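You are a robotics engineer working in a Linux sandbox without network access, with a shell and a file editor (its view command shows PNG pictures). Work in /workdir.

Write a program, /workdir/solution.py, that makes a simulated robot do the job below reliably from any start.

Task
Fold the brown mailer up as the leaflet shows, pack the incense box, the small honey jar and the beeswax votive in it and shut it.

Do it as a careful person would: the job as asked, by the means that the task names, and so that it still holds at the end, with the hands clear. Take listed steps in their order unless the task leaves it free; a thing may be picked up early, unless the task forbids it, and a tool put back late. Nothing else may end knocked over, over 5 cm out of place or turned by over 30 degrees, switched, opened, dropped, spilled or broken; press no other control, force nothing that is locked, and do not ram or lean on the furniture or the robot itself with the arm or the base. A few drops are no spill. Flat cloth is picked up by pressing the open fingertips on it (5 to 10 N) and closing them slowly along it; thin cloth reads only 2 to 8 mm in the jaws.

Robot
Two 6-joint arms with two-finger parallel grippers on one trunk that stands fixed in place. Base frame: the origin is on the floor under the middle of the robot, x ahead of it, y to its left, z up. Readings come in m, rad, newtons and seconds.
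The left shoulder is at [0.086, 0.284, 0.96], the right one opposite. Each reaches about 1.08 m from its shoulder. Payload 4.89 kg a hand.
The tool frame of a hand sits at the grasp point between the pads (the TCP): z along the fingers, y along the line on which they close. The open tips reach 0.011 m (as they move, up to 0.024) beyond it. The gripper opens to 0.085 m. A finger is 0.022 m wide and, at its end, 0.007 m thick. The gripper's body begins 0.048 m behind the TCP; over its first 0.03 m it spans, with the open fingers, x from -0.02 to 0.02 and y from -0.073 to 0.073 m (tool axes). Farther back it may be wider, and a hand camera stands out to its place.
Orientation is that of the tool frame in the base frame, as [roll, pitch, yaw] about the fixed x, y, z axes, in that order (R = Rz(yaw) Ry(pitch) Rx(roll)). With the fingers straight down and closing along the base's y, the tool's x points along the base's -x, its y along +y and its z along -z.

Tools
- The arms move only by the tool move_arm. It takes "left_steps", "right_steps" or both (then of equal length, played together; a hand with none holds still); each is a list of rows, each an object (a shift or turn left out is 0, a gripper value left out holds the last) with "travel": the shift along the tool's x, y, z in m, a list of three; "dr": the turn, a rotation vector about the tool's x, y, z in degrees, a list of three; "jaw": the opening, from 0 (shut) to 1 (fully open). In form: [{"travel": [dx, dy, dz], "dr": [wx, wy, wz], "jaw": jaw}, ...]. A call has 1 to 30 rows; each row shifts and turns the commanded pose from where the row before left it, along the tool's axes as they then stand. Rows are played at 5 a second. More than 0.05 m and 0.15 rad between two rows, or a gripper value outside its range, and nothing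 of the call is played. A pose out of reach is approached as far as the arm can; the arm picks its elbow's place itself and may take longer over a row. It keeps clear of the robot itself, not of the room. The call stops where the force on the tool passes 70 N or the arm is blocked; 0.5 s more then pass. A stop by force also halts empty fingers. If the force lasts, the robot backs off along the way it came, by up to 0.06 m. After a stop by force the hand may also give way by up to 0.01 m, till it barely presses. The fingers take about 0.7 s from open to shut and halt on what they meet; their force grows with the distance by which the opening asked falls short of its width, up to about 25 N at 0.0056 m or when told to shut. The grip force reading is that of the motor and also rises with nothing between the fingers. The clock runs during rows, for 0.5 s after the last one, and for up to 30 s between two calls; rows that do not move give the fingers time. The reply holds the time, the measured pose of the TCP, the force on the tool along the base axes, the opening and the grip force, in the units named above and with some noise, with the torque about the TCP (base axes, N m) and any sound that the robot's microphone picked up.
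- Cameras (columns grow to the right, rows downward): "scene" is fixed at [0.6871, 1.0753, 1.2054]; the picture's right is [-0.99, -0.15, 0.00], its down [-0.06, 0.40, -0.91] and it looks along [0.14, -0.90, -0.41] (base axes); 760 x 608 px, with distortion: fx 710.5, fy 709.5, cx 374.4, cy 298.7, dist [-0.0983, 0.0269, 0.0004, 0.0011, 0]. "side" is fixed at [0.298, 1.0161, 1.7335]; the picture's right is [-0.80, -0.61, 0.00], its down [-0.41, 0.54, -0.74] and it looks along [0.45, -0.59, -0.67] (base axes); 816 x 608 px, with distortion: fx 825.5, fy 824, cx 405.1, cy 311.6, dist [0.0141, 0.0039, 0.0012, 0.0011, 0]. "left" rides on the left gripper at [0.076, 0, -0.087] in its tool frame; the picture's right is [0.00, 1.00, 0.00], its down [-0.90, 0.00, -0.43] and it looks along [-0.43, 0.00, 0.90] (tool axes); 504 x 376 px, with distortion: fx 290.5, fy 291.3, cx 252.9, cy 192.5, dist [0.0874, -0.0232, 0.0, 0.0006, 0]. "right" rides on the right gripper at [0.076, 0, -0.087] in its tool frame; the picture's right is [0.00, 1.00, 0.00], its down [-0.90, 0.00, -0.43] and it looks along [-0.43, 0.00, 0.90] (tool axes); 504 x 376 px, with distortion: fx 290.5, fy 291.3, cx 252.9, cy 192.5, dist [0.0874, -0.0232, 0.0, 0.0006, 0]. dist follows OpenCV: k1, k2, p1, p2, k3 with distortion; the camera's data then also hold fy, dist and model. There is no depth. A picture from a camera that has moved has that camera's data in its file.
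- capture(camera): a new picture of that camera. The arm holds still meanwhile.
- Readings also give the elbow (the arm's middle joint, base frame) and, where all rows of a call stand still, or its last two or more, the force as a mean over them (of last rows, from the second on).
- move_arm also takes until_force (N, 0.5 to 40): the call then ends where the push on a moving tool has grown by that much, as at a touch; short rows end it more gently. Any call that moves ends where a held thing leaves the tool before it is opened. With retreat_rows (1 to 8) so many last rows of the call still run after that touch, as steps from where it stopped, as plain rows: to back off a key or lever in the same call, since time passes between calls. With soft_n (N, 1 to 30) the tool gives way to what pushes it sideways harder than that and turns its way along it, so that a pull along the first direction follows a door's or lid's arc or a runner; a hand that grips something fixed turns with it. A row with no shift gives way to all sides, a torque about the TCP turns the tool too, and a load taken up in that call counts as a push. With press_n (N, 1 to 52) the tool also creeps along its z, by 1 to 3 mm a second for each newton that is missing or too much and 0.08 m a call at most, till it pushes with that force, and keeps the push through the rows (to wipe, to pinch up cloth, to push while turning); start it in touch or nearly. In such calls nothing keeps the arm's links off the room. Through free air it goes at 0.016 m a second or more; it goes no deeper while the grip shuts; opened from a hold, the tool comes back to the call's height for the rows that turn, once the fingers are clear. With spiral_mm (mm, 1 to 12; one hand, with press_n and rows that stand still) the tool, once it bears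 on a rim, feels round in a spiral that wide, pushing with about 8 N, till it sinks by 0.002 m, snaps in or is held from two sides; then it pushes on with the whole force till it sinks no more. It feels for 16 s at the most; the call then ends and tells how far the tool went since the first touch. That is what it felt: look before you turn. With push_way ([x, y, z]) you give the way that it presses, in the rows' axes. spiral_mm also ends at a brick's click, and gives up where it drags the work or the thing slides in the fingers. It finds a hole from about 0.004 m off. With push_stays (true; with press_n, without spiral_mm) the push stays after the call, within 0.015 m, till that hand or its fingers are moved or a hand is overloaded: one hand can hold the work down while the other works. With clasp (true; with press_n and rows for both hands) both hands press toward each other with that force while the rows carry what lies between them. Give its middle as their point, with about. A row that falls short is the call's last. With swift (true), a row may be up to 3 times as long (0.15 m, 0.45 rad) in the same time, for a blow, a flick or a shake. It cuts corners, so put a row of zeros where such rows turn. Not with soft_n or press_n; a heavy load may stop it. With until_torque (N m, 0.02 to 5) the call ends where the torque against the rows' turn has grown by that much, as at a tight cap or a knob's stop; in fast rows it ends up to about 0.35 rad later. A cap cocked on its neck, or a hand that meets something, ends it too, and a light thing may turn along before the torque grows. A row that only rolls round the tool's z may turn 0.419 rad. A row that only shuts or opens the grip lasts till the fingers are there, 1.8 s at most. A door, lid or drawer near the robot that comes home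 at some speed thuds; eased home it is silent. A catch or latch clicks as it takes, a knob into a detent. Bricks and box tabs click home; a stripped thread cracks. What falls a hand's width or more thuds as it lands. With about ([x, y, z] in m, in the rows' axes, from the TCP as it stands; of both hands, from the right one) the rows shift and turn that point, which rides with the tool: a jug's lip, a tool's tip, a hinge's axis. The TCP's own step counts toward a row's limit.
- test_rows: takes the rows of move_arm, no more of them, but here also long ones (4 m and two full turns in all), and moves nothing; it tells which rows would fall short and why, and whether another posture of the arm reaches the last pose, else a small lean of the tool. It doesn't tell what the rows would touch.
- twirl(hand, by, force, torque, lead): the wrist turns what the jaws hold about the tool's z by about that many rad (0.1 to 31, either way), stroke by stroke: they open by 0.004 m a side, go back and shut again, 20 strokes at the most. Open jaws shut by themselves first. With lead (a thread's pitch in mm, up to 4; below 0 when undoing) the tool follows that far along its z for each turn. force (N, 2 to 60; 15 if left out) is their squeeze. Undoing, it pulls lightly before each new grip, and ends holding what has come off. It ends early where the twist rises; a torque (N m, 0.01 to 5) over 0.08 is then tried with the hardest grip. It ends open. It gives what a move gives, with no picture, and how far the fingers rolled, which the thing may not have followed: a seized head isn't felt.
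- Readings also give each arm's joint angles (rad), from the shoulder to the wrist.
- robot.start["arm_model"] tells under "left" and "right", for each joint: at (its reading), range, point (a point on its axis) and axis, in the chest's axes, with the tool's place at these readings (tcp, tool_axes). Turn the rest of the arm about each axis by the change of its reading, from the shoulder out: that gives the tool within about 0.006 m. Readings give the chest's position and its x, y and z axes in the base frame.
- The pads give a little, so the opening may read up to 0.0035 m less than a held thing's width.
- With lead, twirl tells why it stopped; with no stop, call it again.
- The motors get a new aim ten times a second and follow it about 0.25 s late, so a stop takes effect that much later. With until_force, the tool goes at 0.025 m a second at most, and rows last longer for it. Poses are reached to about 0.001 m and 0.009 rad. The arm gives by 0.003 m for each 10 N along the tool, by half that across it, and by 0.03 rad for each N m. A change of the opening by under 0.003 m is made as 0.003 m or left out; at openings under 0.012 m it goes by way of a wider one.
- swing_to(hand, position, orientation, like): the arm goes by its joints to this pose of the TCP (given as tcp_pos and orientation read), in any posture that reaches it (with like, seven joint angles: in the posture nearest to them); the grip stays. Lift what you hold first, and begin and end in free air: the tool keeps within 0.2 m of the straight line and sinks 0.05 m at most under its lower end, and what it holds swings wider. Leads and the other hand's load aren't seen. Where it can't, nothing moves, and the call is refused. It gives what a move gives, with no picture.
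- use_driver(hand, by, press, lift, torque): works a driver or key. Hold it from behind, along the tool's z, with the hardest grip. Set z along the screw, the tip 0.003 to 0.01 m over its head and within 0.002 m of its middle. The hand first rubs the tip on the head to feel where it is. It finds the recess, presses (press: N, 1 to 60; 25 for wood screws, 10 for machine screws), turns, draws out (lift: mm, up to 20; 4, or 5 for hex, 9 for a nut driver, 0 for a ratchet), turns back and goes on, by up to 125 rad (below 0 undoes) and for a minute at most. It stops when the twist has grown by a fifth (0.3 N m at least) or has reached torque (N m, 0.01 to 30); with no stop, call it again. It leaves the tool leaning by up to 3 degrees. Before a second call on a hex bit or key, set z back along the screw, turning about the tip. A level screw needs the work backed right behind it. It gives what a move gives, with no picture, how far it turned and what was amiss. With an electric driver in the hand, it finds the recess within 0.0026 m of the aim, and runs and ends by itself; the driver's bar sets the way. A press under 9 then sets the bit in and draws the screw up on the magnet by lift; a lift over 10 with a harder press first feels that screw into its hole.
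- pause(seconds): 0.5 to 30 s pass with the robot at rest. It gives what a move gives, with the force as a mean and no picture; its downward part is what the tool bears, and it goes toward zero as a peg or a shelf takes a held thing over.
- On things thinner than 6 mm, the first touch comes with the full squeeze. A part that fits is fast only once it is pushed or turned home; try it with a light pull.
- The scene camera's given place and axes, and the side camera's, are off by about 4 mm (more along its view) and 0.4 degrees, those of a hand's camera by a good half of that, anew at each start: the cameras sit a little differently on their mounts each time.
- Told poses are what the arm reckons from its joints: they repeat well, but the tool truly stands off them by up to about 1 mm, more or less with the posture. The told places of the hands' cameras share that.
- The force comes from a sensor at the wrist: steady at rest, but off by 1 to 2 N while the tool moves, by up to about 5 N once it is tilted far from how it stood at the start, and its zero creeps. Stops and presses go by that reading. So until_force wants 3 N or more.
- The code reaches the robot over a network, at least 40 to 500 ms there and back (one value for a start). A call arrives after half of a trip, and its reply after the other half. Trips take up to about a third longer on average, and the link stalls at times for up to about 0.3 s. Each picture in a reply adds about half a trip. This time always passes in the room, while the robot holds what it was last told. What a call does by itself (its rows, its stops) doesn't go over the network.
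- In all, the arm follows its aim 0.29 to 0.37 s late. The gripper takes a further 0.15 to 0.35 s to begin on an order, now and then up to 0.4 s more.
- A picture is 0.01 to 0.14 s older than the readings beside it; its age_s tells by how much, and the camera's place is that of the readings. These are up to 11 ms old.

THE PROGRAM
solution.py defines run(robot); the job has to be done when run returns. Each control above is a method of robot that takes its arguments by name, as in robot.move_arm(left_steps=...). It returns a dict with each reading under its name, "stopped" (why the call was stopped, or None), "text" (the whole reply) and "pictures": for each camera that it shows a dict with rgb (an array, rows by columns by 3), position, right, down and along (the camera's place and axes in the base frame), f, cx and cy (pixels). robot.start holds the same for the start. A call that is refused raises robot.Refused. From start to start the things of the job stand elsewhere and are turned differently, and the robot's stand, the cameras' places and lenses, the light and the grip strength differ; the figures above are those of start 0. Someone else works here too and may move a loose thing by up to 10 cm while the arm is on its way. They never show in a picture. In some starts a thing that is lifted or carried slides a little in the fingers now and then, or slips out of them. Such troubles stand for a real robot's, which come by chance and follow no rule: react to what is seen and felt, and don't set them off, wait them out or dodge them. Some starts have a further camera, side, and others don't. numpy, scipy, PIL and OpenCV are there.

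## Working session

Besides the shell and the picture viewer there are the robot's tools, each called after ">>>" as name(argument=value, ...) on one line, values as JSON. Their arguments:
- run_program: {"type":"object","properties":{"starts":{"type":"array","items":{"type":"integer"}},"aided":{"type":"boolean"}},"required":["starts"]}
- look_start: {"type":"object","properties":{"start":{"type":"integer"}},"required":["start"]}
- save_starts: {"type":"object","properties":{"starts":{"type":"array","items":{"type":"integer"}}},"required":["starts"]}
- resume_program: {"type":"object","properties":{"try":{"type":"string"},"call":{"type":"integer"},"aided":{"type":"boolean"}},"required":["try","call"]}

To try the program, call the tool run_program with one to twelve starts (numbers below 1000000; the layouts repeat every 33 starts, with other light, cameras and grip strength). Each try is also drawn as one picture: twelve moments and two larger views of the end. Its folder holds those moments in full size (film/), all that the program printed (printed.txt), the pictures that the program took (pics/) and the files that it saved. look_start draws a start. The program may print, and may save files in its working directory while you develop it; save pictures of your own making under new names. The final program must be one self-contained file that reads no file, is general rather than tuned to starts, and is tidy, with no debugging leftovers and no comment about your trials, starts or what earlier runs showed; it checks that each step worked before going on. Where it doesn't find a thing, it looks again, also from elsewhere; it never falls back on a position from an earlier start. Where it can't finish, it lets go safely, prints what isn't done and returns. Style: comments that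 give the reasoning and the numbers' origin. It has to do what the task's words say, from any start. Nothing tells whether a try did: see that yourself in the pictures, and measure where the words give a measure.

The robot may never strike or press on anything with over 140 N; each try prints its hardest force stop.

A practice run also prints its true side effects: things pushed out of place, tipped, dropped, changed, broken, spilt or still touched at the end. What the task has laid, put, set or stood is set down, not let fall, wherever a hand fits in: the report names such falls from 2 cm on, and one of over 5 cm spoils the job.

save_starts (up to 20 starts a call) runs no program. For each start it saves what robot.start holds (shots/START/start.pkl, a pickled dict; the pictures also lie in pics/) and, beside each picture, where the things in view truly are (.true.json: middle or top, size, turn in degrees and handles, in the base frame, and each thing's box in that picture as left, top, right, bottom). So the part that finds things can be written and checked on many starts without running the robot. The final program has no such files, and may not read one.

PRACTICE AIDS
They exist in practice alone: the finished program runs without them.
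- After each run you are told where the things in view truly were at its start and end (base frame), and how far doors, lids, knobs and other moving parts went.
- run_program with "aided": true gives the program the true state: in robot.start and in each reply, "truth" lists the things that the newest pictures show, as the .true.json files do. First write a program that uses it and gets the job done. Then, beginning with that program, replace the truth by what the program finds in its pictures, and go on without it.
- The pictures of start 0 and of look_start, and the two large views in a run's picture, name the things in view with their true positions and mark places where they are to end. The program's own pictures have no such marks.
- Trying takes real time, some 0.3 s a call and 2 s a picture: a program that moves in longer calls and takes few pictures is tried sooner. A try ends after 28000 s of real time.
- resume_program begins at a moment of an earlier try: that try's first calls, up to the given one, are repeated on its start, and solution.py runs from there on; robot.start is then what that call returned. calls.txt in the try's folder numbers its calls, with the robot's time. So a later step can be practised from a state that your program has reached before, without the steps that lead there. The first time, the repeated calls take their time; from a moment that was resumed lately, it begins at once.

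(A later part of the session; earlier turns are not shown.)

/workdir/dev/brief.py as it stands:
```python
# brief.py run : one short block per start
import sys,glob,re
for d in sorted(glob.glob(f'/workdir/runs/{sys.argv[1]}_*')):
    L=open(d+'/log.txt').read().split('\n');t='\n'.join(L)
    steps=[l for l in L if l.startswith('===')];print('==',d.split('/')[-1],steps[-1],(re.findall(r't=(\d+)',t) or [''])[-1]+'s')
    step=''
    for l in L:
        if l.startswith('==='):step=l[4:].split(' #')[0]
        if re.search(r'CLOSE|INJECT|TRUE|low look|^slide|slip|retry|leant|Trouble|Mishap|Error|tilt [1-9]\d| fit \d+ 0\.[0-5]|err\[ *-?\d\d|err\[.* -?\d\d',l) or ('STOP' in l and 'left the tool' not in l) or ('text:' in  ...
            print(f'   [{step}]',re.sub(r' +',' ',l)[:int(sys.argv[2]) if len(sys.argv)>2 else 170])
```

>>> run_program(starts=[99,100,101,102,103,104], aided=true)

```text
start 99: the program ran to its end; ended at 836 s after 409 calls; force stops 0; side effects: none; picture: runs/053_start99/film.png
truly, at the start (base frame, m): brown mailer middle [0.764, 0.171, 0.741], turned -115.0 degrees; incense box middle [0.783, -0.085, 0.753], turned -32.0 degrees; brown mailer inside top [0.768, 0.17, 0.743], turned -115.0 degrees; small honey jar middle [0.937, 0.58, 0.759], turned -38.0 degrees; beeswax votive middle [0.847, 0.538, 0.756], turned -171.0 degrees; brown mailer right inner wall middle [0.678, -0.01, 0.741], turned to 0.0 degrees (shut 90.0, open 0.0); brown mailer left front ear middle [0.744, 0.317, 0.741], turned to -0.0 degrees (shut 90.0, open 0.0); brown mailer right wall top middle [0.692, 0.02, 0.741], turned to 0.0 degrees (shut 90.0, open 0.0); brown mailer right front ear middle [0.638, 0.095, 0.741], turned to -0.0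 degrees (shut 90.0, open 0.0); brown mailer right outer wall middle [0.707, 0.05, 0.741], turned to -0.0 degrees (shut 90.0, open 0.0); brown mailer left inner wall middle [0.851, 0.353, 0.741], turned to 0.0 degrees (shut 90.0, open 0.0); brown mailer left wall top middle [0.837, 0.323, 0.741], turned to 0.0 degrees (shut 90.0, open 0.0); brown mailer front wall middle [0.69, 0.207, 0.741], turned to -0.0 degrees (shut 90.0, open 0.0); brown mailer right back ear middle [0.785, 0.025, 0.741], turned to 0.0 degrees (shut 90.0, open 0.0); brown mailer left outer wall middle [0.822, 0.292, 0.741], turned to -0.0 degrees (shut 90.0, open 0.0); brown mailer right lid wing middle [0.864, -0.003, 0.741], turned to 0.0 degrees (shut 90.0, open 0.0)
truly, at the end (base frame, m): brown mailer middle [0.701, 0.098, 0.741], turned -90.0 degrees; incense box middle [0.702, 0.036, 0.756], turned -2.0 degrees; brown mailer inside top [0.705, 0.098, 0.743], turned -90.0 degrees; small honey jar middle [0.719, 0.098, 0.762], turned -58.0 degrees; beeswax votive middle [0.685, 0.143, 0.76], turned 170.0 degrees; brown mailer right wall top middle [0.7, -0.002, 0.803], turned to 82.1 degrees (shut 90.0, open 0.0); brown mailer left wall top middle [0.702, 0.198, 0.803], turned to 81.3 degrees (shut 90.0, open 0.0); brown mailer right front ear middle [0.671, -0.002, 0.771], turned to 89.5 degrees (shut 90.0, open 0.0); brown mailer left front ear middle [0.672, 0.198, 0.771], turned to 89.5 degrees (shut 90.0, open 0.0); brown mailer right outer wall middle [0.7, -0.006, 0.772], turned to 89.6 degrees (shut 90.0, open 0.0); brown mailer right lid wing middle [0.702, 0.005, 0.778], turned to 89.0 degrees (shut 90.0, open 0.0); brown mailer right inner wall middle [0.701, 0.001, 0.773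], turned to 97.1 degrees (shut 90.0, open 0.0); brown mailer left outer wall middle [0.702, 0.201, 0.772], turned to 89.6 degrees (shut 90.0, open 0.0); brown mailer left inner wall middle [0.702, 0.194, 0.774], turned to 98.0 degrees (shut 90.0, open 0.0); brown mailer left lid wing middle [0.703, 0.19, 0.778], turned to 89.0 degrees (shut 90.0, open 0.0); brown mailer right back ear middle [0.729, -0.003, 0.77], turned to 89.5 degrees (shut 90.0, open 0.0)
truly, parts that move: brown mailer right inner wall turns from 90 (shut) to 0 (open) degrees: 0 at the start, 0 to 108.6 on the way, 97.1 at the end; brown mailer left front ear turns from 90 (shut) to 0 (open) degrees: -0 at the start, -78.8 to 152.2 on the way, 89.5 at the end; brown mailer right wall top turns from 90 (shut) to 0 (open) degrees: 0 at the start, 0 to 99 on the way, 82.1 at the end; brown mailer right front ear turns from 90 (shut) to 0 (open) degrees: -0 at the start, -78.8 to 151.2 on the way, 89.5 at the end; brown mailer right outer wall turns from 90 (shut) to 0 (open) degrees: -0 at the start, -0 to 90.4 on the way, 89.6 at the end; brown mailer left inner wall turns from 90 (shut) to 0 (open) degrees: 0 at the start, 0 to 109 on the way, 98 at the end; brown mailer left wall top turns from 90 (shut) to 0 (open) degrees: 0 at the start, 0 to 88.6 on the way, 81.3 at the end; brown mailer front wall turns from 90 (shut) to 0 (open) degrees: -0 at the start, -0 to 163.2 on the way, 89.3 at the end

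start 100: the program ran to its end; ended at 840 s after 409 calls; force stops 0; side effects: none; picture: runs/053_start100/film.png
truly, at the start (base frame, m): brown mailer middle [0.719, 0.2, 0.741], turned -97.0 degrees; incense box middle [0.959, -0.003, 0.753], turned -94.0 degrees; brown mailer inside top [0.723, 0.199, 0.743], turned -97.0 degrees; small honey jar middle [0.904, 0.407, 0.759], turned 67.0 degrees; beeswax votive middle [0.815, 0.566, 0.756], turned -101.0 degrees; brown mailer right inner wall middle [0.695, 0.0, 0.741], turned to 0.0 degrees (shut 90.0, open 0.0); brown mailer right front ear middle [0.624, 0.087, 0.741], turned to -0.0 degrees (shut 90.0, open 0.0); brown mailer right wall top middle [0.699, 0.033, 0.741], turned to 0.0 degrees (shut 90.0, open 0.0); brown mailer right outer wall middle [0.703, 0.067, 0.741], turned to -0.0 degrees (shut 90.0, open 0.0); brown mailer left front ear middle [0.652, 0.332, 0.741], turned to -0.0 degrees (shut 90.0, open 0.0); brown mailer right back ear middle [0.786, 0.068, 0.741], turned to 0.0 degrees (shut 90.0, open 0.0); brown mailer front wall middle [0.637, 0.21, 0.741], turned to -0.0 degrees (shut 90.0, open 0.0); brown mailer left inner wall middle [0.742, 0.4, 0.741], turned to 0.0 degrees (shut 90.0, open 0.0); brown mailer left wall top middle [0.739, 0.367, 0.741], turned to 0.0 degrees (shut 90.0, open 0.0); brown mailer left outer wall middle [0.735, 0.333, 0.741], turned to -0.0 degrees (shut 90.0, open 0.0); brown mailer right lid wing middle [0.869, 0.067, 0.741], turned to 0.0 degrees (shut 90.0, open 0.0)
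truly, at the end (base frame, m): brown mailer middle [0.703, 0.099, 0.741], turned -90.0 degrees; incense box middle [0.705, 0.038, 0.756], turned 0.0 degrees; brown mailer inside top [0.707, 0.099, 0.743], turned -90.0 degrees; small honey jar middle [0.721, 0.098, 0.762], turned 57.0 degrees; beeswax votive middle [0.687, 0.144, 0.76], turned -119.0 degrees; brown mailer right wall top middle [0.702, -0.002, 0.803], turned to 81.2 degrees (shut 90.0, open 0.0); brown mailer left wall top middle [0.703, 0.199, 0.803], turned to 81.6 degrees (shut 90.0, open 0.0); brown mailer right front ear middle [0.673, -0.001, 0.771], turned to 89.5 degrees (shut 90.0, open 0.0); brown mailer left front ear middle [0.673, 0.199, 0.771], turned to 89.5 degrees (shut 90.0, open 0.0); brown mailer right outer wall middle [0.702, -0.005, 0.772], turned to 89.6 degrees (shut 90.0, open 0.0); brown mailer left outer wall middle [0.703, 0.202, 0.772], turned to 89.6 degrees (shut 90.0, open 0.0); brown mailer right inner wall middle [0.702, 0.002, 0.774], turned to 98.0 degrees (shut 90.0, open 0.0); brown mailer right lid wing middle [0.704, 0.006, 0.778], turned to 89.0 degrees (shut 90.0, open 0.0); brown mailer left inner wall middle [0.703, 0.195, 0.774], turned to 97.7 degrees (shut 90.0, open 0.0); brown mailer left lid wing middle [0.704, 0.191, 0.778], turned to 89.0 degrees (shut 90.0, open 0.0); brown mailer right back ear middle [0.731, -0.002, 0.77], turned to 89.5 degrees (shut 90.0, open 0.0)
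truly, parts that move: brown mailer right inner wall turns from 90 (shut) to 0 (open) degrees: 0 at the start, 0 to 106.9 on the way, 98 at the end; brown mailer right front ear turns from 90 (shut) to 0 (open) degrees: -0 at the start, -78.8 to 152.5 on the way, 89.5 at the end; brown mailer right wall top turns from 90 (shut) to 0 (open) degrees: 0 at the start, 0 to 99.1 on the way, 81.2 at the end; brown mailer right outer wall turns from 90 (shut) to 0 (open) degrees: -0 at the start, -0 to 90.3 on the way, 89.6 at the end; brown mailer left front ear turns from 90 (shut) to 0 (open) degrees: -0 at the start, -78.8 to 153.1 on the way, 89.5 at the end; brown mailer right back ear turns from 90 (shut) to 0 (open) degrees: 0 at the start, -78.8 to 155.9 on the way, 89.5 at the end; brown mailer front wall turns from 90 (shut) to 0 (open) degrees: -0 at the start, -0 to 163.3 on the way, 89.3 at the end; brown mailer left inner wall turns from 90 (shut) to 0 (open) degrees: 0 at the start, 0 to 109.4 on the way, 97.7 at the end

start 101: the program ran to its end; ended at 871 s after 390 calls; force stops 0; side effects: none; picture: runs/053_start101/film.png
truly, at the start (base frame, m): brown mailer middle [0.803, 0.332, 0.741], turned -137.0 degrees; incense box middle [0.907, -0.018, 0.753], turned -122.0 degrees; brown mailer inside top [0.806, 0.329, 0.743], turned -137.0 degrees; small honey jar middle [0.883, 0.607, 0.759], turned 157.0 degrees; beeswax votive middle [0.701, 0.505, 0.756], turned -46.0 degrees; brown mailer right inner wall middle [0.657, 0.194, 0.741], turned to 0.0 degrees (shut 90.0, open 0.0); brown mailer right front ear middle [0.658, 0.307, 0.741], turned to -0.0 degrees (shut 90.0, open 0.0); brown mailer right wall top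 middle [0.681, 0.217, 0.741], turned to 0.0 degrees (shut 90.0, open 0.0); brown mailer front wall middle [0.747, 0.392, 0.741], turned to -0.0 degrees (shut 90.0, open 0.0); brown mailer right outer wall middle [0.706, 0.24, 0.741], turned to -0.0 degrees (shut 90.0, open 0.0); brown mailer right back ear middle [0.769, 0.188, 0.741], turned to 0.0 degrees (shut 90.0, open 0.0)
truly, at the end (base frame, m): brown mailer middle [0.703, 0.1, 0.741], turned -91.0 degrees; incense box middle [0.705, 0.04, 0.756], turned 179.0 degrees; brown mailer inside top [0.707, 0.1, 0.743], turned -91.0 degrees; small honey jar middle [0.721, 0.101, 0.762], turned 138.0 degrees; beeswax votive middle [0.687, 0.143, 0.76], turned -63.0 degrees; brown mailer right wall top middle [0.702, 0.0, 0.803], turned to 80.7 degrees (shut 90.0, open 0.0); brown mailer left wall top middle [0.705, 0.2, 0.803], turned to 81.8 degrees (shut 90.0, open 0.0); brown mailer right front ear middle [0.672, 0.0, 0.771], turned to 89.5 degrees (shut 90.0, open 0.0); brown mailer left front ear middle [0.675, 0.201, 0.771], turned to 89.5 degrees (shut 90.0, open 0.0); brown mailer right outer wall middle [0.702, -0.004, 0.772], turned to 89.6 degrees (shut 90.0, open 0.0); brown mailer left outer wall middle [0.705, 0.203, 0.772], turned to 89.6 degrees (shut 90.0, open 0.0); brown mailer right inner wall middle [0.702, 0.004, 0.774], turned to 98.5 degrees (shut 90.0, open 0.0); brown mailer right lid wing middle [0.703, 0.008, 0.778], turned to 89.0 degrees (shut 90.0, open 0.0); brown mailer left lid wing middle [0.706, 0.192, 0.778], turned to 89.0 degrees (shut 90.0, open 0.0); brown mailer left inner wall middle [0.705, 0.196, 0.774], turned to 97.4 degrees (shut 90.0, open 0.0); brown mailer right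 back ear middle [0.731, -0.001, 0.77], turned to 89.5 degrees (shut 90.0, open 0.0)
truly, parts that move: brown mailer right inner wall turns from 90 (shut) to 0 (open) degrees: 0 at the start, 0 to 107.1 on the way, 98.5 at the end; brown mailer right front ear turns from 90 (shut) to 0 (open) degrees: -0 at the start, -78.8 to 152.7 on the way, 89.5 at the end; brown mailer right wall top turns from 90 (shut) to 0 (open) degrees: 0 at the start, 0 to 99.1 on the way, 80.7 at the end; brown mailer front wall turns from 90 (shut) to 0 (open) degrees: -0 at the start, -0 to 163.1 on the way, 89.2 at the end; brown mailer right outer wall turns from 90 (shut) to 0 (open) degrees: -0 at the start, -0.1 to 90.4 on the way, 89.6 at the end; brown mailer right back ear turns from 90 (shut) to 0 (open) degrees: 0 at the start, -78.8 to 156.3 on the way, 89.5 at the end; brown mailer right lid wing turns from 90 (shut) to 0 (open) degrees: 0 at the start, 0 to 166.7 on the way, 89 at the end; brown mailer left front ear turns from 90 (shut) to 0 (open) degrees: -0 at the start, -78.8 to 152.3 on the way, 89.5 at the end

start 102: the program ran to its end; ended at 801 s after 376 calls; force stops 0; side effects: none; picture: runs/053_start102/film.png
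truly, at the start (base frame, m): brown mailer middle [0.75, 0.259, 0.741], turned -100.0 degrees; incense box middle [0.817, -0.125, 0.753], turned -23.0 degrees; brown mailer inside top [0.754, 0.258, 0.743], turned -100.0 degrees; small honey jar middle [0.861, 0.471, 0.759], turned 47.0 degrees; beeswax votive middle [0.936, 0.481, 0.756], turned 3.0 degrees; brown mailer left front ear middle [0.691, 0.394, 0.741], turned to -0.0 degrees (shut 90.0, open 0.0); brown mailer right inner wall middle [0.716, 0.06, 0.741], turned to 0.0 degrees (shut 90.0, open 0.0); brown mailer right front ear middle [0.649, 0.151, 0.741], turned to -0.0 degrees (shut 90.0, open 0.0); brown mailer right wall top middle [0.722, 0.093, 0.741], turned to 0.0 degrees (shut 90.0, open 0.0); brown mailer front wall middle [0.669, 0.273, 0.741], turned to -0.0 degrees (shut 90.0, open 0.0); brown mailer left wall top middle [0.779, 0.424, 0.741], turned to 0.0 degrees (shut 90.0, open 0.0); brown mailer left outer wall middle [0.773, 0.391, 0.741], turned to -0.0 degrees (shut 90.0, open 0.0); brown mailer left inner wall middle [0.785, 0.457, 0.741], turned to 0.0 degrees (shut 90.0, open 0.0); brown mailer right outer wall middle [0.728, 0.126, 0.741], turned to -0.0 degrees (shut 90.0, open 0.0); brown mailer right back ear middle [0.81, 0.123, 0.741], turned to 0.0 degrees (shut 90.0, open 0.0); brown mailer left back ear middle [0.852, 0.366, 0.741], turned to 0.0 degrees (shut 90.0, open 0.0)
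truly, at the end (base frame, m): brown mailer middle [0.696, 0.099, 0.741], turned -91.0 degrees; incense box middle [0.698, 0.037, 0.756], turned -2.0 degrees; brown mailer inside top [0.7, 0.099, 0.743], turned -91.0 degrees; small honey jar middle [0.715, 0.099, 0.762], turned 15.0 degrees; beeswax votive middle [0.679, 0.144, 0.76], turned -9.0 degrees; brown mailer right wall top middle [0.694, -0.001, 0.803], turned to 82.2 degrees (shut 90.0, open 0.0); brown mailer left wall top middle [0.697, 0.199, 0.803], turned to 81.2 degrees (shut 90.0, open 0.0); brown mailer right front ear middle [0.664, 0.0, 0.771], turned to 89.5 degrees (shut 90.0, open 0.0); brown mailer left front ear middle [0.668, 0.2, 0.771], turned to 89.5 degrees (shut 90.0, open 0.0); brown mailer right outer wall middle [0.694, -0.004, 0.772], turned to 89.6 degrees (shut 90.0, open 0.0); brown mailer left outer wall middle [0.697, 0.203, 0.772], turned to 89.6 degrees (shut 90.0, open 0.0); brown mailer right lid wing middle [0.695, 0.007, 0.778], turned to 89.0 degrees (shut 90.0, open 0.0); brown mailer right inner wall middle [0.694, 0.003, 0.773], turned to 97.0 degrees (shut 90.0, open 0.0); brown mailer left inner wall middle [0.697, 0.196, 0.774], turned to 98.1 degrees (shut 90.0, open 0.0); brown mailer left lid wing middle [0.698, 0.192, 0.778], turned to 89.0 degrees (shut 90.0, open 0.0); brown mailer right back ear middle [0.723, -0.001, 0.77], turned to 89.5 degrees (shut 90.0, open 0.0)
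truly, parts that move: brown mailer left front ear turns from 90 (shut) to 0 (open) degrees: -0 at the start, -78.8 to 152.3 on the way, 89.5 at the end; brown mailer right inner wall turns from 90 (shut) to 0 (open) degrees: 0 at the start, 0 to 105 on the way, 97 at the end; brown mailer right front ear turns from 90 (shut) to 0 (open) degrees: -0 at the start, -78.8 to 150.4 on the way, 89.5 at the end; brown mailer right wall top turns from 90 (shut) to 0 (open) degrees: 0 at the start, 0 to 98.7 on the way, 82.2 at the end; brown mailer front wall turns from 90 (shut) to 0 (open) degrees: -0 at the start, -0 to 163.2 on the way, 89.2 at the end; brown mailer left wall top turns from 90 (shut) to 0 (open) degrees: 0 at the start, 0 to 91.1 on the way, 81.2 at the end; brown mailer left outer wall turns from 90 (shut) to 0 (open) degrees: -0 at the start, -0.1 to 90.4 on the way, 89.6 at the end; brown mailer left inner wall turns from 90 (shut) to 0 (open) degrees: 0 at the start, 0 to 109.5 on the way, 98.1 at the end

start 103: the program ran to its end; ended at 232 s after 178 calls; force stops 0; side effects: none; picture: runs/053_start103/film.png
truly, at the start (base frame, m): brown mailer middle [0.761, 0.202, 0.741], turned -89.0 degrees; incense box middle [0.916, -0.022, 0.753], turned -90.0 degrees; brown mailer inside top [0.765, 0.202, 0.743], turned -89.0 degrees; small honey jar middle [0.856, 0.552, 0.759], turned -1.0 degrees; beeswax votive middle [0.893, 0.413, 0.756], turned 29.0 degrees; brown mailer left front ear middle [0.677, 0.324, 0.741], turned to -0.0 degrees (shut 90.0, open 0.0); brown mailer right front ear middle [0.681, 0.078, 0.741], turned to -0.0 degrees (shut 90.0, open 0.0); brown mailer front wall middle [0.678, 0.201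, 0.741], turned to -0.0 degrees (shut 90.0, open 0.0); brown mailer right inner wall middle [0.763, 0.001, 0.741], turned to 0.0 degrees (shut 90.0, open 0.0); brown mailer right wall top middle [0.763, 0.034, 0.741], turned to 0.0 degrees (shut 90.0, open 0.0); brown mailer left wall top middle [0.758, 0.37, 0.741], turned to 0.0 degrees (shut 90.0, open 0.0); brown mailer left outer wall middle [0.759, 0.336, 0.741], turned to -0.0 degrees (shut 90.0, open 0.0); brown mailer left inner wall middle [0.758, 0.403, 0.741], turned to 0.0 degrees (shut 90.0, open 0.0); brown mailer right outer wall middle [0.762, 0.068, 0.741], turned to -0.0 degrees (shut 90.0, open 0.0)
truly, at the end (base frame, m): brown mailer middle [0.761, 0.202, 0.741], turned -89.0 degrees; incense box middle [0.916, -0.022, 0.753], turned -90.0 degrees; brown mailer inside top [0.765, 0.202, 0.743], turned -89.0 degrees; small honey jar middle [0.856, 0.552, 0.759], turned -1.0 degrees; beeswax votive middle [0.893, 0.413, 0.756], turned 29.0 degrees; brown mailer front wall middle [0.678, 0.201, 0.741], turned to -0.0 degrees (shut 90.0, open 0.0); brown mailer right inner wall middle [0.763, 0.001, 0.741], turned to 0.0 degrees (shut 90.0, open 0.0); brown mailer right wall top middle [0.763, 0.034, 0.741], turned to 0.0 degrees (shut 90.0, open 0.0); brown mailer right outer wall middle [0.762, 0.068, 0.741], turned to -0.0 degrees (shut 90.0, open 0.0); brown mailer right front ear middle [0.681, 0.078, 0.741], turned to -0.0 degrees (shut 90.0, open 0.0); brown mailer left front ear middle [0.677, 0.324, 0.741], turned to -0.0 degrees (shut 90.0, open 0.0); brown mailer left outer wall middle [0.759, 0.336, 0.741], turned to -0.0 degrees (shut 90.0, open 0.0); brown mailer back wall middle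 [0.844, 0.203, 0.741], turned to -0.0 degrees (shut 90.0, open 0.0); brown mailer right back ear middle [0.844, 0.08, 0.741], turned to 0.0 degrees (shut 90.0, open 0.0); brown mailer left wall top middle [0.758, 0.37, 0.741], turned to 0.0 degrees (shut 90.0, open 0.0); brown mailer left back ear middle [0.841, 0.326, 0.741], turned to 0.0 degrees (shut 90.0, open 0.0)
truly, parts that move: brown mailer left front ear turns from 90 (shut) to 0 (open) degrees: -0 at the start, -0 to -0 on the way, -0 at the end; brown mailer right front ear turns from 90 (shut) to 0 (open) degrees: -0 at the start, -0 to -0 on the way, -0 at the end; brown mailer front wall turns from 90 (shut) to 0 (open) degrees: -0 at the start, -0 to -0 on the way, -0 at the end; brown mailer right inner wall turns from 90 (shut) to 0 (open) degrees: 0 at the start, 0 to 0 on the way, 0 at the end; brown mailer right wall top turns from 90 (shut) to 0 (open) degrees: 0 at the start, 0 to 0 on the way, 0 at the end; brown mailer left wall top turns from 90 (shut) to 0 (open) degrees: 0 at the start, 0 to 0 on the way, 0 at the end; brown mailer left outer wall turns from 90 (shut) to 0 (open) degrees: -0 at the start, -0 to -0 on the way, -0 at the end; brown mailer left inner wall turns from 90 (shut) to 0 (open) degrees: 0 at the start, 0 to 0 on the way, 0 at the end

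start 104: the program ran to its end; ended at 1039 s after 481 calls; force stops 0; side effects: none; picture: runs/053_start104/film.png
truly, at the start (base frame, m): brown mailer middle [0.775, 0.097, 0.741], turned -112.0 degrees; incense box middle [0.795, -0.171, 0.753], turned 106.0 degrees; brown mailer inside top [0.778, 0.096, 0.743], turned -112.0 degrees; small honey jar middle [0.869, 0.425, 0.759], turned -9.0 degrees; beeswax votive middle [0.992, 0.347, 0.756], turned -151.0 degrees; brown mailer right inner wall middle [0.701, -0.09, 0.741], turned to 0.0 degrees (shut 90.0, open 0.0); brown mailer right wall top middle [0.713, -0.059, 0.741], turned to 0.0 degrees (shut 90.0, open 0.0); brown mailer right front ear middle [0.654, 0.013, 0.741], turned to -0.0 degrees (shut 90.0, open 0.0); brown mailer right outer wall middle [0.725, -0.027, 0.741], turned to -0.0 degrees (shut 90.0, open 0.0); brown mailer right back ear middle [0.805, -0.047, 0.741], turned to 0.0 degrees (shut 90.0, open 0.0); brown mailer left front ear middle [0.744, 0.242, 0.741], turned to -0.0 degrees (shut 90.0, open 0.0); brown mailer front wall middle [0.698, 0.128, 0.741], turned to -0.0 degrees (shut 90.0, open 0.0); brown mailer right lid wing middle [0.886, -0.07, 0.741], turned to 0.0 degrees (shut 90.0, open 0.0)
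truly, at the end (base frame, m): brown mailer middle [0.693, 0.102, 0.741], turned -91.0 degrees; incense box middle [0.697, 0.039, 0.756], turned 179.0 degrees; brown mailer inside top [0.697, 0.102, 0.743], turned -91.0 degrees; small honey jar middle [0.712, 0.102, 0.762], turned -20.0 degrees; beeswax votive middle [0.678, 0.146, 0.76], turned -153.0 degrees; brown mailer left wall top middle [0.695, 0.202, 0.803], turned to 82.8 degrees (shut 90.0, open 0.0); brown mailer right wall top middle [0.691, 0.002, 0.803], turned to 82.7 degrees (shut 90.0, open 0.0); brown mailer left front ear middle [0.665, 0.203, 0.771], turned to 89.5 degrees (shut 90.0, open 0.0); brown mailer right front ear middle [0.662, 0.003, 0.771], turned to 89.5 degrees (shut 90.0, open 0.0); brown mailer left outer wall middle [0.695, 0.206, 0.772], turned to 89.6 degrees (shut 90.0, open 0.0); brown mailer right outer wall middle [0.691, -0.001, 0.772], turned to 89.6 degrees (shut 90.0, open 0.0); brown mailer left inner wall middle [0.695, 0.198, 0.773], turned to 96.5 degrees (shut 90.0, open 0.0); brown mailer left lid wing middle [0.696, 0.193, 0.778], turned to 92.3 degrees (shut 90.0, open 0.0); brown mailer right lid wing middle [0.693, 0.01, 0.778], turned to 89.0 degrees (shut 90.0, open 0.0); brown mailer right inner wall middle [0.691, 0.006, 0.773], turned to 96.6 degrees (shut 90.0, open 0.0); brown mailer right back ear middle [0.72, 0.001, 0.77], turned to 89.5 degrees (shut 90.0, open 0.0)
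truly, parts that move: brown mailer right inner wall turns from 90 (shut) to 0 (open) degrees: 0 at the start, 0 to 105 on the way, 96.6 at the end; brown mailer right wall top turns from 90 (shut) to 0 (open) degrees: 0 at the start, 0 to 99.1 on the way, 82.7 at the end; brown mailer right front ear turns from 90 (shut) to 0 (open) degrees: -0 at the start, -78.8 to 153.8 on the way, 89.5 at the end; brown mailer right outer wall turns from 90 (shut) to 0 (open) degrees: -0 at the start, -0 to 90.2 on the way, 89.6 at the end; brown mailer right back ear turns from 90 (shut) to 0 (open) degrees: 0 at the start, -78.1 to 153.5 on the way, 89.5 at the end; brown mailer left front ear turns from 90 (shut) to 0 (open) degrees: -0 at the start, -78.8 to 155.1 on the way, 89.5 at the end; brown mailer front wall turns from 90 (shut) to 0 (open) degrees: -0 at the start, -0 to 163 on the way, 89.2 at the end; brown mailer right lid wing turns from 90 (shut) to 0 (open) degrees: 0 at the start, 0 to 164.9 on the way, 89 at the end
```

```bash
cd /workdir && python3 dev/brief.py 053 200; echo; cat runs/053_start103/log.txt | cut -c1-220 | head -80
```

```text
== 053_start100 === END 835s
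   [lay] retry: drag caught #47 t=78 | l F[-2 1 7] e[0 0 0] g0.0/20N | r F[-1 -1 4] e[0 0 0] g0.0/15N
   [lay] retry after: the fingertips caught on something #47 t=78 
   [lay] retry: drag caught #58 t=94 | l F[-2 0 3] e[0 0 0] g0.0/20N | r F[-2 -2 3] e[0 0 0] g0.0/15N
   [lay] retry after: the fingertips caught on something #58 t=94 
   [lay] retry: drag caught #69 t=113 box off(10,9,-50) tilt 0 | l F[ 0 -1 3] e[0 0 0] g0.0/15N | r F[0 1 4] e[0 0 0] g0.0/16N
   [lay] retry after: the fingertips caught on something #69 t=113 box off(10,9,-50) tilt 0 
   [lay]  fit 76 0.07
   [lay] retry: drag caught #90 t=147 box off(1,-3,-5) tilt 0 | l F[1 0 3] e[0 0 0] g0.0/16N | r F[-2 -1 2] e[0 0 0] g0.0/15N
   [lay] retry after: the fingertips caught on something #90 t=147 box off(1,-3,-5) tilt 0 
   [lay] retry: drag caught #101 t=162 box off(2,-4,-9) tilt 0 | l F[1 0 4] e[0 0 0] g0.0/15N | r F[-1 -1 3] e[0 0 0] g0.0/15N
   [lay] retry after: the fingertips caught on something #101 t=162 box off(2,-4,-9) tilt 0 
   [lay] retry: drag caught #112 t=178 box off(3,-7,-17) tilt 0 | l F[0 0 3] e[0 0 0] g0.0/15N | r F[-3 -1 4] e[0 0 0] g0.0/15N
   [lay] retry after: the fingertips caught on something #112 t=178 box off(3,-7,-17) tilt 0 
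   [pack] refound incense box 0.91 #303 t=595 inc err[ 0.3 -0.3] tilt 0 inc in[24. 2. 16.] yaw 90 tilt 0
   [pack] refound honey jar 0.66 #327 t=651 hon err[0.2 0.4] tilt 0 hon in[ 0. 19. 22.] yaw 147 tilt 0
   [pack] refound votive 0.56 #343 t=687 vot err[2.3 1.2] tilt 0 vot in[-45. -16. 20.] yaw -29 tilt 0
   [shut] low look 87.16634179747476 #408 t=835 
== 053_start101 === END 866s
   [lay] retry: drag caught #58 t=113 box off(4,-2,-11) tilt 0 | l F[1 0 3] e[0 0 0] g0.0/13N | r F[-2 0 2] e[0 0 0] g0.0/13N
   [lay] retry after: the fingertips caught on something #58 t=113 box off(4,-2,-11) tilt 0 
   [pack] slip #245 t=536 inc err[135.1 -79.2] tilt 0
   [pack] retry after: stopped in row 12 (right hand): the held thing left the tool; the commanded pose is now the measured one #247 t=540 
   [pack] slip #260 t=565 
   [pack] retry after: stopped in row 9 (right hand): the held thing left the tool; the commanded pose is now the measured one #262 t=568 
   [pack] refound incense box 0.73 #283 t=610 inc err[ 0.2 -0.2] tilt 0 inc in[24. 3. 16.] yaw -90 tilt 0
   [pack] refound honey jar 0.64 #307 t=669 hon err[ 0.4 -0. ] tilt 0 hon in[-2. 18. 22.] yaw -131 tilt 0
   [pack] refound votive 0.54 #323 t=708 vot err[0.1 1.6] tilt 0 vot in[-43. -17. 20.] yaw 28 tilt 0
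   [shut] low look 86.78901363584359 #389 t=866 
== 053_start102 === END 797s
   [lay]  fit 589 0.56
   [lay]  fit 593 0.56
   [lay] retry: drag caught #59 t=106 box off(-1,2,-16) tilt 0 | l F[1 0 4] e[0 0 0] g0.0/26N | r F[-1 -1 3] e[0 0 0] g0.0/26N
   [lay] retry after: the fingertips caught on something #59 t=106 box off(-1,2,-16) tilt 0 
   [lay] retry: drag caught #91 t=161 box off(8,-8,-22) tilt 0 | l F[ 0 -1 1] e[0 0 0] g0.0/29N | r F[-1 -1 2] e[0 0 0] g0.0/26N
   [lay] retry after: the fingertips caught on something #91 t=161 box off(8,-8,-22) tilt 0 
   [pack] refound incense box 0.94 #271 t=558 inc err[-0.6 -0.2] tilt 0 inc in[27. 3. 16.] yaw 90 tilt 0
   [pack] refound honey jar 0.67 #295 t=613 hon err[-0.2 -1.1] tilt 0 hon in[-1. 19. 22.] yaw 106 tilt 0
   [pack] refound votive 0.52 #311 t=649 vot err[-0.1 0.5] tilt 0 vot in[-44. -17. 20.] yaw 82 tilt 0
   [shut] low look 86.4776412429678 #375 t=797 
== 053_start103 === clear #8 231s
   [clear] close look at incense box 0.33 #12 t=18 box off(-1,-3,0) tilt 0 inc err[ 2.5 18.1] tilt 0
   [clear] retry after: the incense box isn't where it was #16 t=22 box off(-1,-3,0) tilt 0 
   [clear] retry after: the incense box isn't where it was #33 t=44 
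   [clear] retry after: the incense box isn't where it was #50 t=66 
   [clear] retry after: the incense box isn't where it was #67 t=88 
   [clear] retry after: the incense box isn't where it was #84 t=110 
   [clear] retry after: the incense box isn't where it was #101 t=133 
   [clear] retry after: the incense box isn't where it was #118 t=155 
   [clear] retry after: the incense box isn't where it was #135 t=177 
   [clear] retry after: the incense box isn't where it was #152 t=200 
   [clear] close look at incense box 0.33 #169 t=222 inc err[ 2.3 19.9] tilt 0
   [clear] retry after: the incense box isn't where it was #173 t=226 
   [clear]  raise Trouble(f"the goods couldn't be moved out of the way: {self.trouble}")
   [clear] <run_path>.Trouble: the goods couldn't be moved out of the way: the incense box isn't where it was
== 053_start104 === END 1033s
   [lay]  fit 504 0.52
   [lay]  fit 504 0.52
   [lay] retry: drag caught #48 t=90 box off(13,13,-43) tilt 0 | l F[1 0 1] e[0 0 0] g0.0/24N | r F[-1 0 3] e[0 0 0] g0.0/24N
   [lay] retry after: the fingertips caught on something #48 t=90 box off(13,13,-43) tilt 0 
   [lay]  fit 54 0.05
   [lay] retry: drag caught #69 t=128 box off(5,-3,-11) tilt 0 | l F[1 0 1] e[0 0 0] g0.0/28N | r F[0 0 3] e[0 0 0] g0.0/24N
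   [lay] retry after: the fingertips caught on something #69 t=128 box off(5,-3,-11) tilt 0 
   [lay] retry: drag caught #81 t=146 box off(3,-2,-7) tilt 0 | l F[1 2 2] e[0 0 0] g0.0/24N | r F[ 0 -1 4] e[0 0 0] g0.0/24N
   [lay] retry after: the fingertips caught on something #81 t=146 box off(3,-2,-7) tilt 0 
   [lay] retry: drag caught #92 t=166 box off(10,-11,-36) tilt 0 | l F[1 0 2] e[0 0 0] g0.0/24N | r F[ 0 -1 2] e[0 0 0] g0.0/24N
   [lay] retry after: the fingertips caught on something #92 t=166 box off(10,-11,-36) tilt 0 
   [lay]  fit 40 0.06
   [pack] slip #264 t=574 box off(3,0,0) tilt 0 inc err[ 48.9 -212.9] tilt 0
   [pack] retry after: stopped in row 16 (right hand): the held thing left the tool; the commanded pose is now the measured one #266 t=578 box off(3,0,0) tilt 0 
   [pack] slide incense box (np.float64(1.5684398286886814), 'right', 240, 10) by [-17.5 -88.3 0. ] #279 t=594 box off(3,-0,0) tilt 0 
   [pack] slide incense box (np.float64(1.322387427260455), 'right', 240, 10) by [-17.1 -88.4 0. ] #297 t=627 box off(3,-0,0) tilt 0 
   [pack] slide incense box (np.float64(0.8686726732929818), 'right', 240, 10) by [-16.3 -88.5 0. ] #315 t=659 box off(3,-0,0) tilt 0 
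   [pack] slide incense box (0.8333333333333334, 'right', 180, 10) by [-16. -88.6 0. ] #333 t=692 box off(3,0,0) tilt 0 
   [pack] refound incense box 0.59 #342 t=713 box off(3,-0,0) tilt 0 inc err[12.2 13.1] tilt 0
   [pack] slide incense box (2.5, 'right', 210, 30) by [-22.4 -87.2 0. ] #350 t=723 box off(3,-0,0) tilt 0 
   [pack] refound incense box 0.90 #375 t=779 box off(3,-0,0) tilt 0 inc err[-1.4 -0.5] tilt 0 inc in[24. 4. 16.] yaw -90 tilt 0
   [pack] refound honey jar 0.77 #399 t=836 hon err[-1.6 -1.4] tilt 0 hon in[-1. 18. 22.] yaw 71 tilt 0
   [pack] refound votive 0.56 #415 t=874 hon err[-0.6 -4.4] tilt 0 vot err[-0.2 0. ] tilt 0 vot in[-44. -17. 20.] yaw -62 tilt 0
   [shut] low look 86.3225414053232 #480 t=1033 
== 053_start99 === END 831s
   [lay] retry: drag caught #47 t=74 box off(1,3,-9) tilt 0 | l F[1 0 2] e[0 0 0] g0.0/23N | r F[-1 -2 3] e[0 0 0] g0.0/23N
   [lay] retry after: the fingertips caught on something #47 t=74 box off(1,3,-9) tilt 0 
   [lay] retry: drag caught #59 t=93 box off(7,9,-34) tilt 0 | l F[ 1 -1 2] e[0 0 0] g0.0/23N | r F[-2 0 3] e[0 0 0] g0.0/23N
   [lay] retry after: the fingertips caught on something #59 t=93 box off(7,9,-34) tilt 0 
   [lay]  fit 90 0.10
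   [lay] retry: drag caught #71 t=109 box off(3,1,-12) tilt 0 | l F[2 0 3] e[0 0 0] g0.0/23N | r F[-2 -1 4] e[0 0 0] g0.0/23N
   [lay] retry after: the fingertips caught on something #71 t=109 box off(3,1,-12) tilt 0 
   [lay] retry: drag caught #93 t=144 box off(7,-9,-25) tilt 0 | l F[2 0 3] e[0 0 0] g0.0/23N | r F[-2 -1 3] e[0 0 0] g0.0/23N
   [lay] retry after: the fingertips caught on something #93 t=144 box off(7,-9,-25) tilt 0 
   [lay]  fit 75 0.10
   [pack] refound incense box 0.91 #302 t=594 inc err[-0.5 -1. ] tilt 0 inc in[24. 2. 16.] yaw 90 tilt 0
   [pack] refound honey jar 0.59 #326 t=647 hon err[-1.2 -1.5] tilt 0 hon in[-1. 18. 22.] yaw 32 tilt 0
   [pack] refound votive 0.53 #342 t=681 vot err[ 0.4 -0.8] tilt 0 vot in[-45. -16. 20.] yaw -100 tilt 0
   [shut] low look 86.8175639317126 #408 t=831 

=== find #0
found 0.95 #8 t=8 (762,205,-89) err(1.0,2.7,-0.3) z=739.3 edge=599 [0. 0. 0. 0. 0. 0.] [0. 0. 0. 0. 0. 0.]
=== clear #8
park incense box Grasp(hand='right', toward=np.float64(179.53296805060393), lean=20, width=70.0, gap=85.0) at [ 924.  -195.   739.3] #8 t=8 box off(-1,-3,0) tilt 0 
close look at incense box 0.33 #12 t=18 box off(-1,-3,0) tilt 0  inc err[ 2.5 18.1] tilt 0
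park incense box Grasp(hand='right', toward=np.float64(179.51976170333762), lean=20, width=70.0, gap=85.0) at [ 924.  -195.   739.3] #12 t=18 box off(-1,-3,0) tilt 0 
retry after: the incense box isn't where it was #16 t=22 box off(-1,-3,0) tilt 0 
look #21 t=27 (762,204,-89) err(0.9,2.2,-0.3) 
refound incense box 0.97 #21 t=27  inc err[2.2 1.8] tilt 0
park incense box Grasp(hand='right', toward=np.float64(179.93740923395825), lean=20, width=70.0, gap=85.0) at [ 924.  -195.   739.3] #29 t=35 
retry after: the incense box isn't where it was #33 t=44 
look #38 t=50 (762,204,-89) err(0.6,2.4,-0.2) 
refound incense box 0.97 #38 t=50  inc err[2.1 1.9] tilt 0
park incense box Grasp(hand='right', toward=np.float64(179.85939749950836), lean=20, width=70.0, gap=85.0) at [ 924.  -195.   739.3] #46 t=58 
retry after: the incense box isn't where it was #50 t=66 
look #55 t=72 (762,204,-89) err(1.0,2.1,-0.2) 
refound incense box 0.98 #55 t=72  inc err[2.4 1.7] tilt 0
park incense box Grasp(hand='right', toward=np.float64(179.9544153756937), lean=20, width=70.0, gap=85.0) at [ 924.  -195.   739.3] #63 t=80 
retry after: the incense box isn't where it was #67 t=88 
look #72 t=94 (762,204,-89) err(0.9,2.2,-0.2) 
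refound incense box 0.97 #72 t=94  inc err[2.4 1.8] tilt 0
park incense box Grasp(hand='right', toward=np.float64(179.83359188762313), lean=20, width=70.0, gap=85.0) at [ 924.  -195.   739.3] #80 t=102 
retry after: the incense box isn't where it was #84 t=110 
look #89 t=116 (762,204,-89) err(0.7,2.1,-0.2) 
refound incense box 0.97 #89 t=116  inc err[2.1 1.8] tilt 0
park incense box Grasp(hand='right', toward=np.float64(179.81693120874036), lean=20, width=70.0, gap=85.0) at [ 924.  -195.   739.3] #97 t=124 
retry after: the incense box isn't where it was #101 t=133 
look #106 t=138 (762,204,-89) err(0.7,2.4,-0.2) 
refound incense box 0.99 #106 t=138  inc err[2.1 1.9] tilt 0
park incense box Grasp(hand='right', toward=np.float64(-179.91839720952538), lean=20, width=70.0, gap=85.0) at [ 924.  -195.   739.3] #114 t=147 
retry after: the incense box isn't where it was #118 t=155 
look #123 t=160 (762,204,-89) err(0.9,1.9,-0.2) 
refound incense box 0.96 #123 t=160  inc err[2.3 1.4] tilt 0
park incense box Grasp(hand='right', toward=np.float64(179.88915457805723), lean=20, width=70.0, gap=85.0) at [ 924.  -195.   739.3] #131 t=169 
retry after: the incense box isn't where it was #135 t=177 
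look #140 t=183 (762,204,-89) err(0.8,2.1,-0.2) 
refound incense box 0.98 #140 t=183  inc err[2.3 1.6] tilt 0
park incense box Grasp(hand='right', toward=np.float64(-179.7905271709314), lean=20, width=70.0, gap=85.0) at [ 924.  -195.   739.3] #148 t=191 
retry after: the incense box isn't where it was #152 t=200 
look #157 t=205 (762,204,-89) err(0.8,2.2,-0.2) 
refound incense box 0.97 #157 t=205  inc err[2.3 2. ] tilt 0
park incense box Grasp(hand='right', toward=np.float64(-179.97810342068163), lean=20, width=70.0, gap=85.0) at [ 924.  -195.   739.3] #165 t=213 
close look at incense box 0.33 #169 t=222  inc err[ 2.3 19.9] tilt 0
park incense box Grasp(hand='right', toward=np.float64(179.75522491241742), lean=20, width=70.0, gap=85.0) at [ 924.  -195.   739.3] #169 t=222 
retry after: the incense box isn't where it was #173 t=226 
look #178 t=231 (762,204,-89) err(0.6,2.1,-0.2) 
refound incense box 0.97 #178 t=231  inc err[2.  1.5] tilt 0
Traceback (most recent call last):
  File "solution.py", line 2026, in run
    step()
    ~~~~^^
  File "solution.py", line 1357, in clear_room
    raise Trouble(f"the goods couldn't be moved out of the way: {self.trouble}")
<run_path>.Trouble: the goods couldn't be moved out of the way: the incense box isn't where it was
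```

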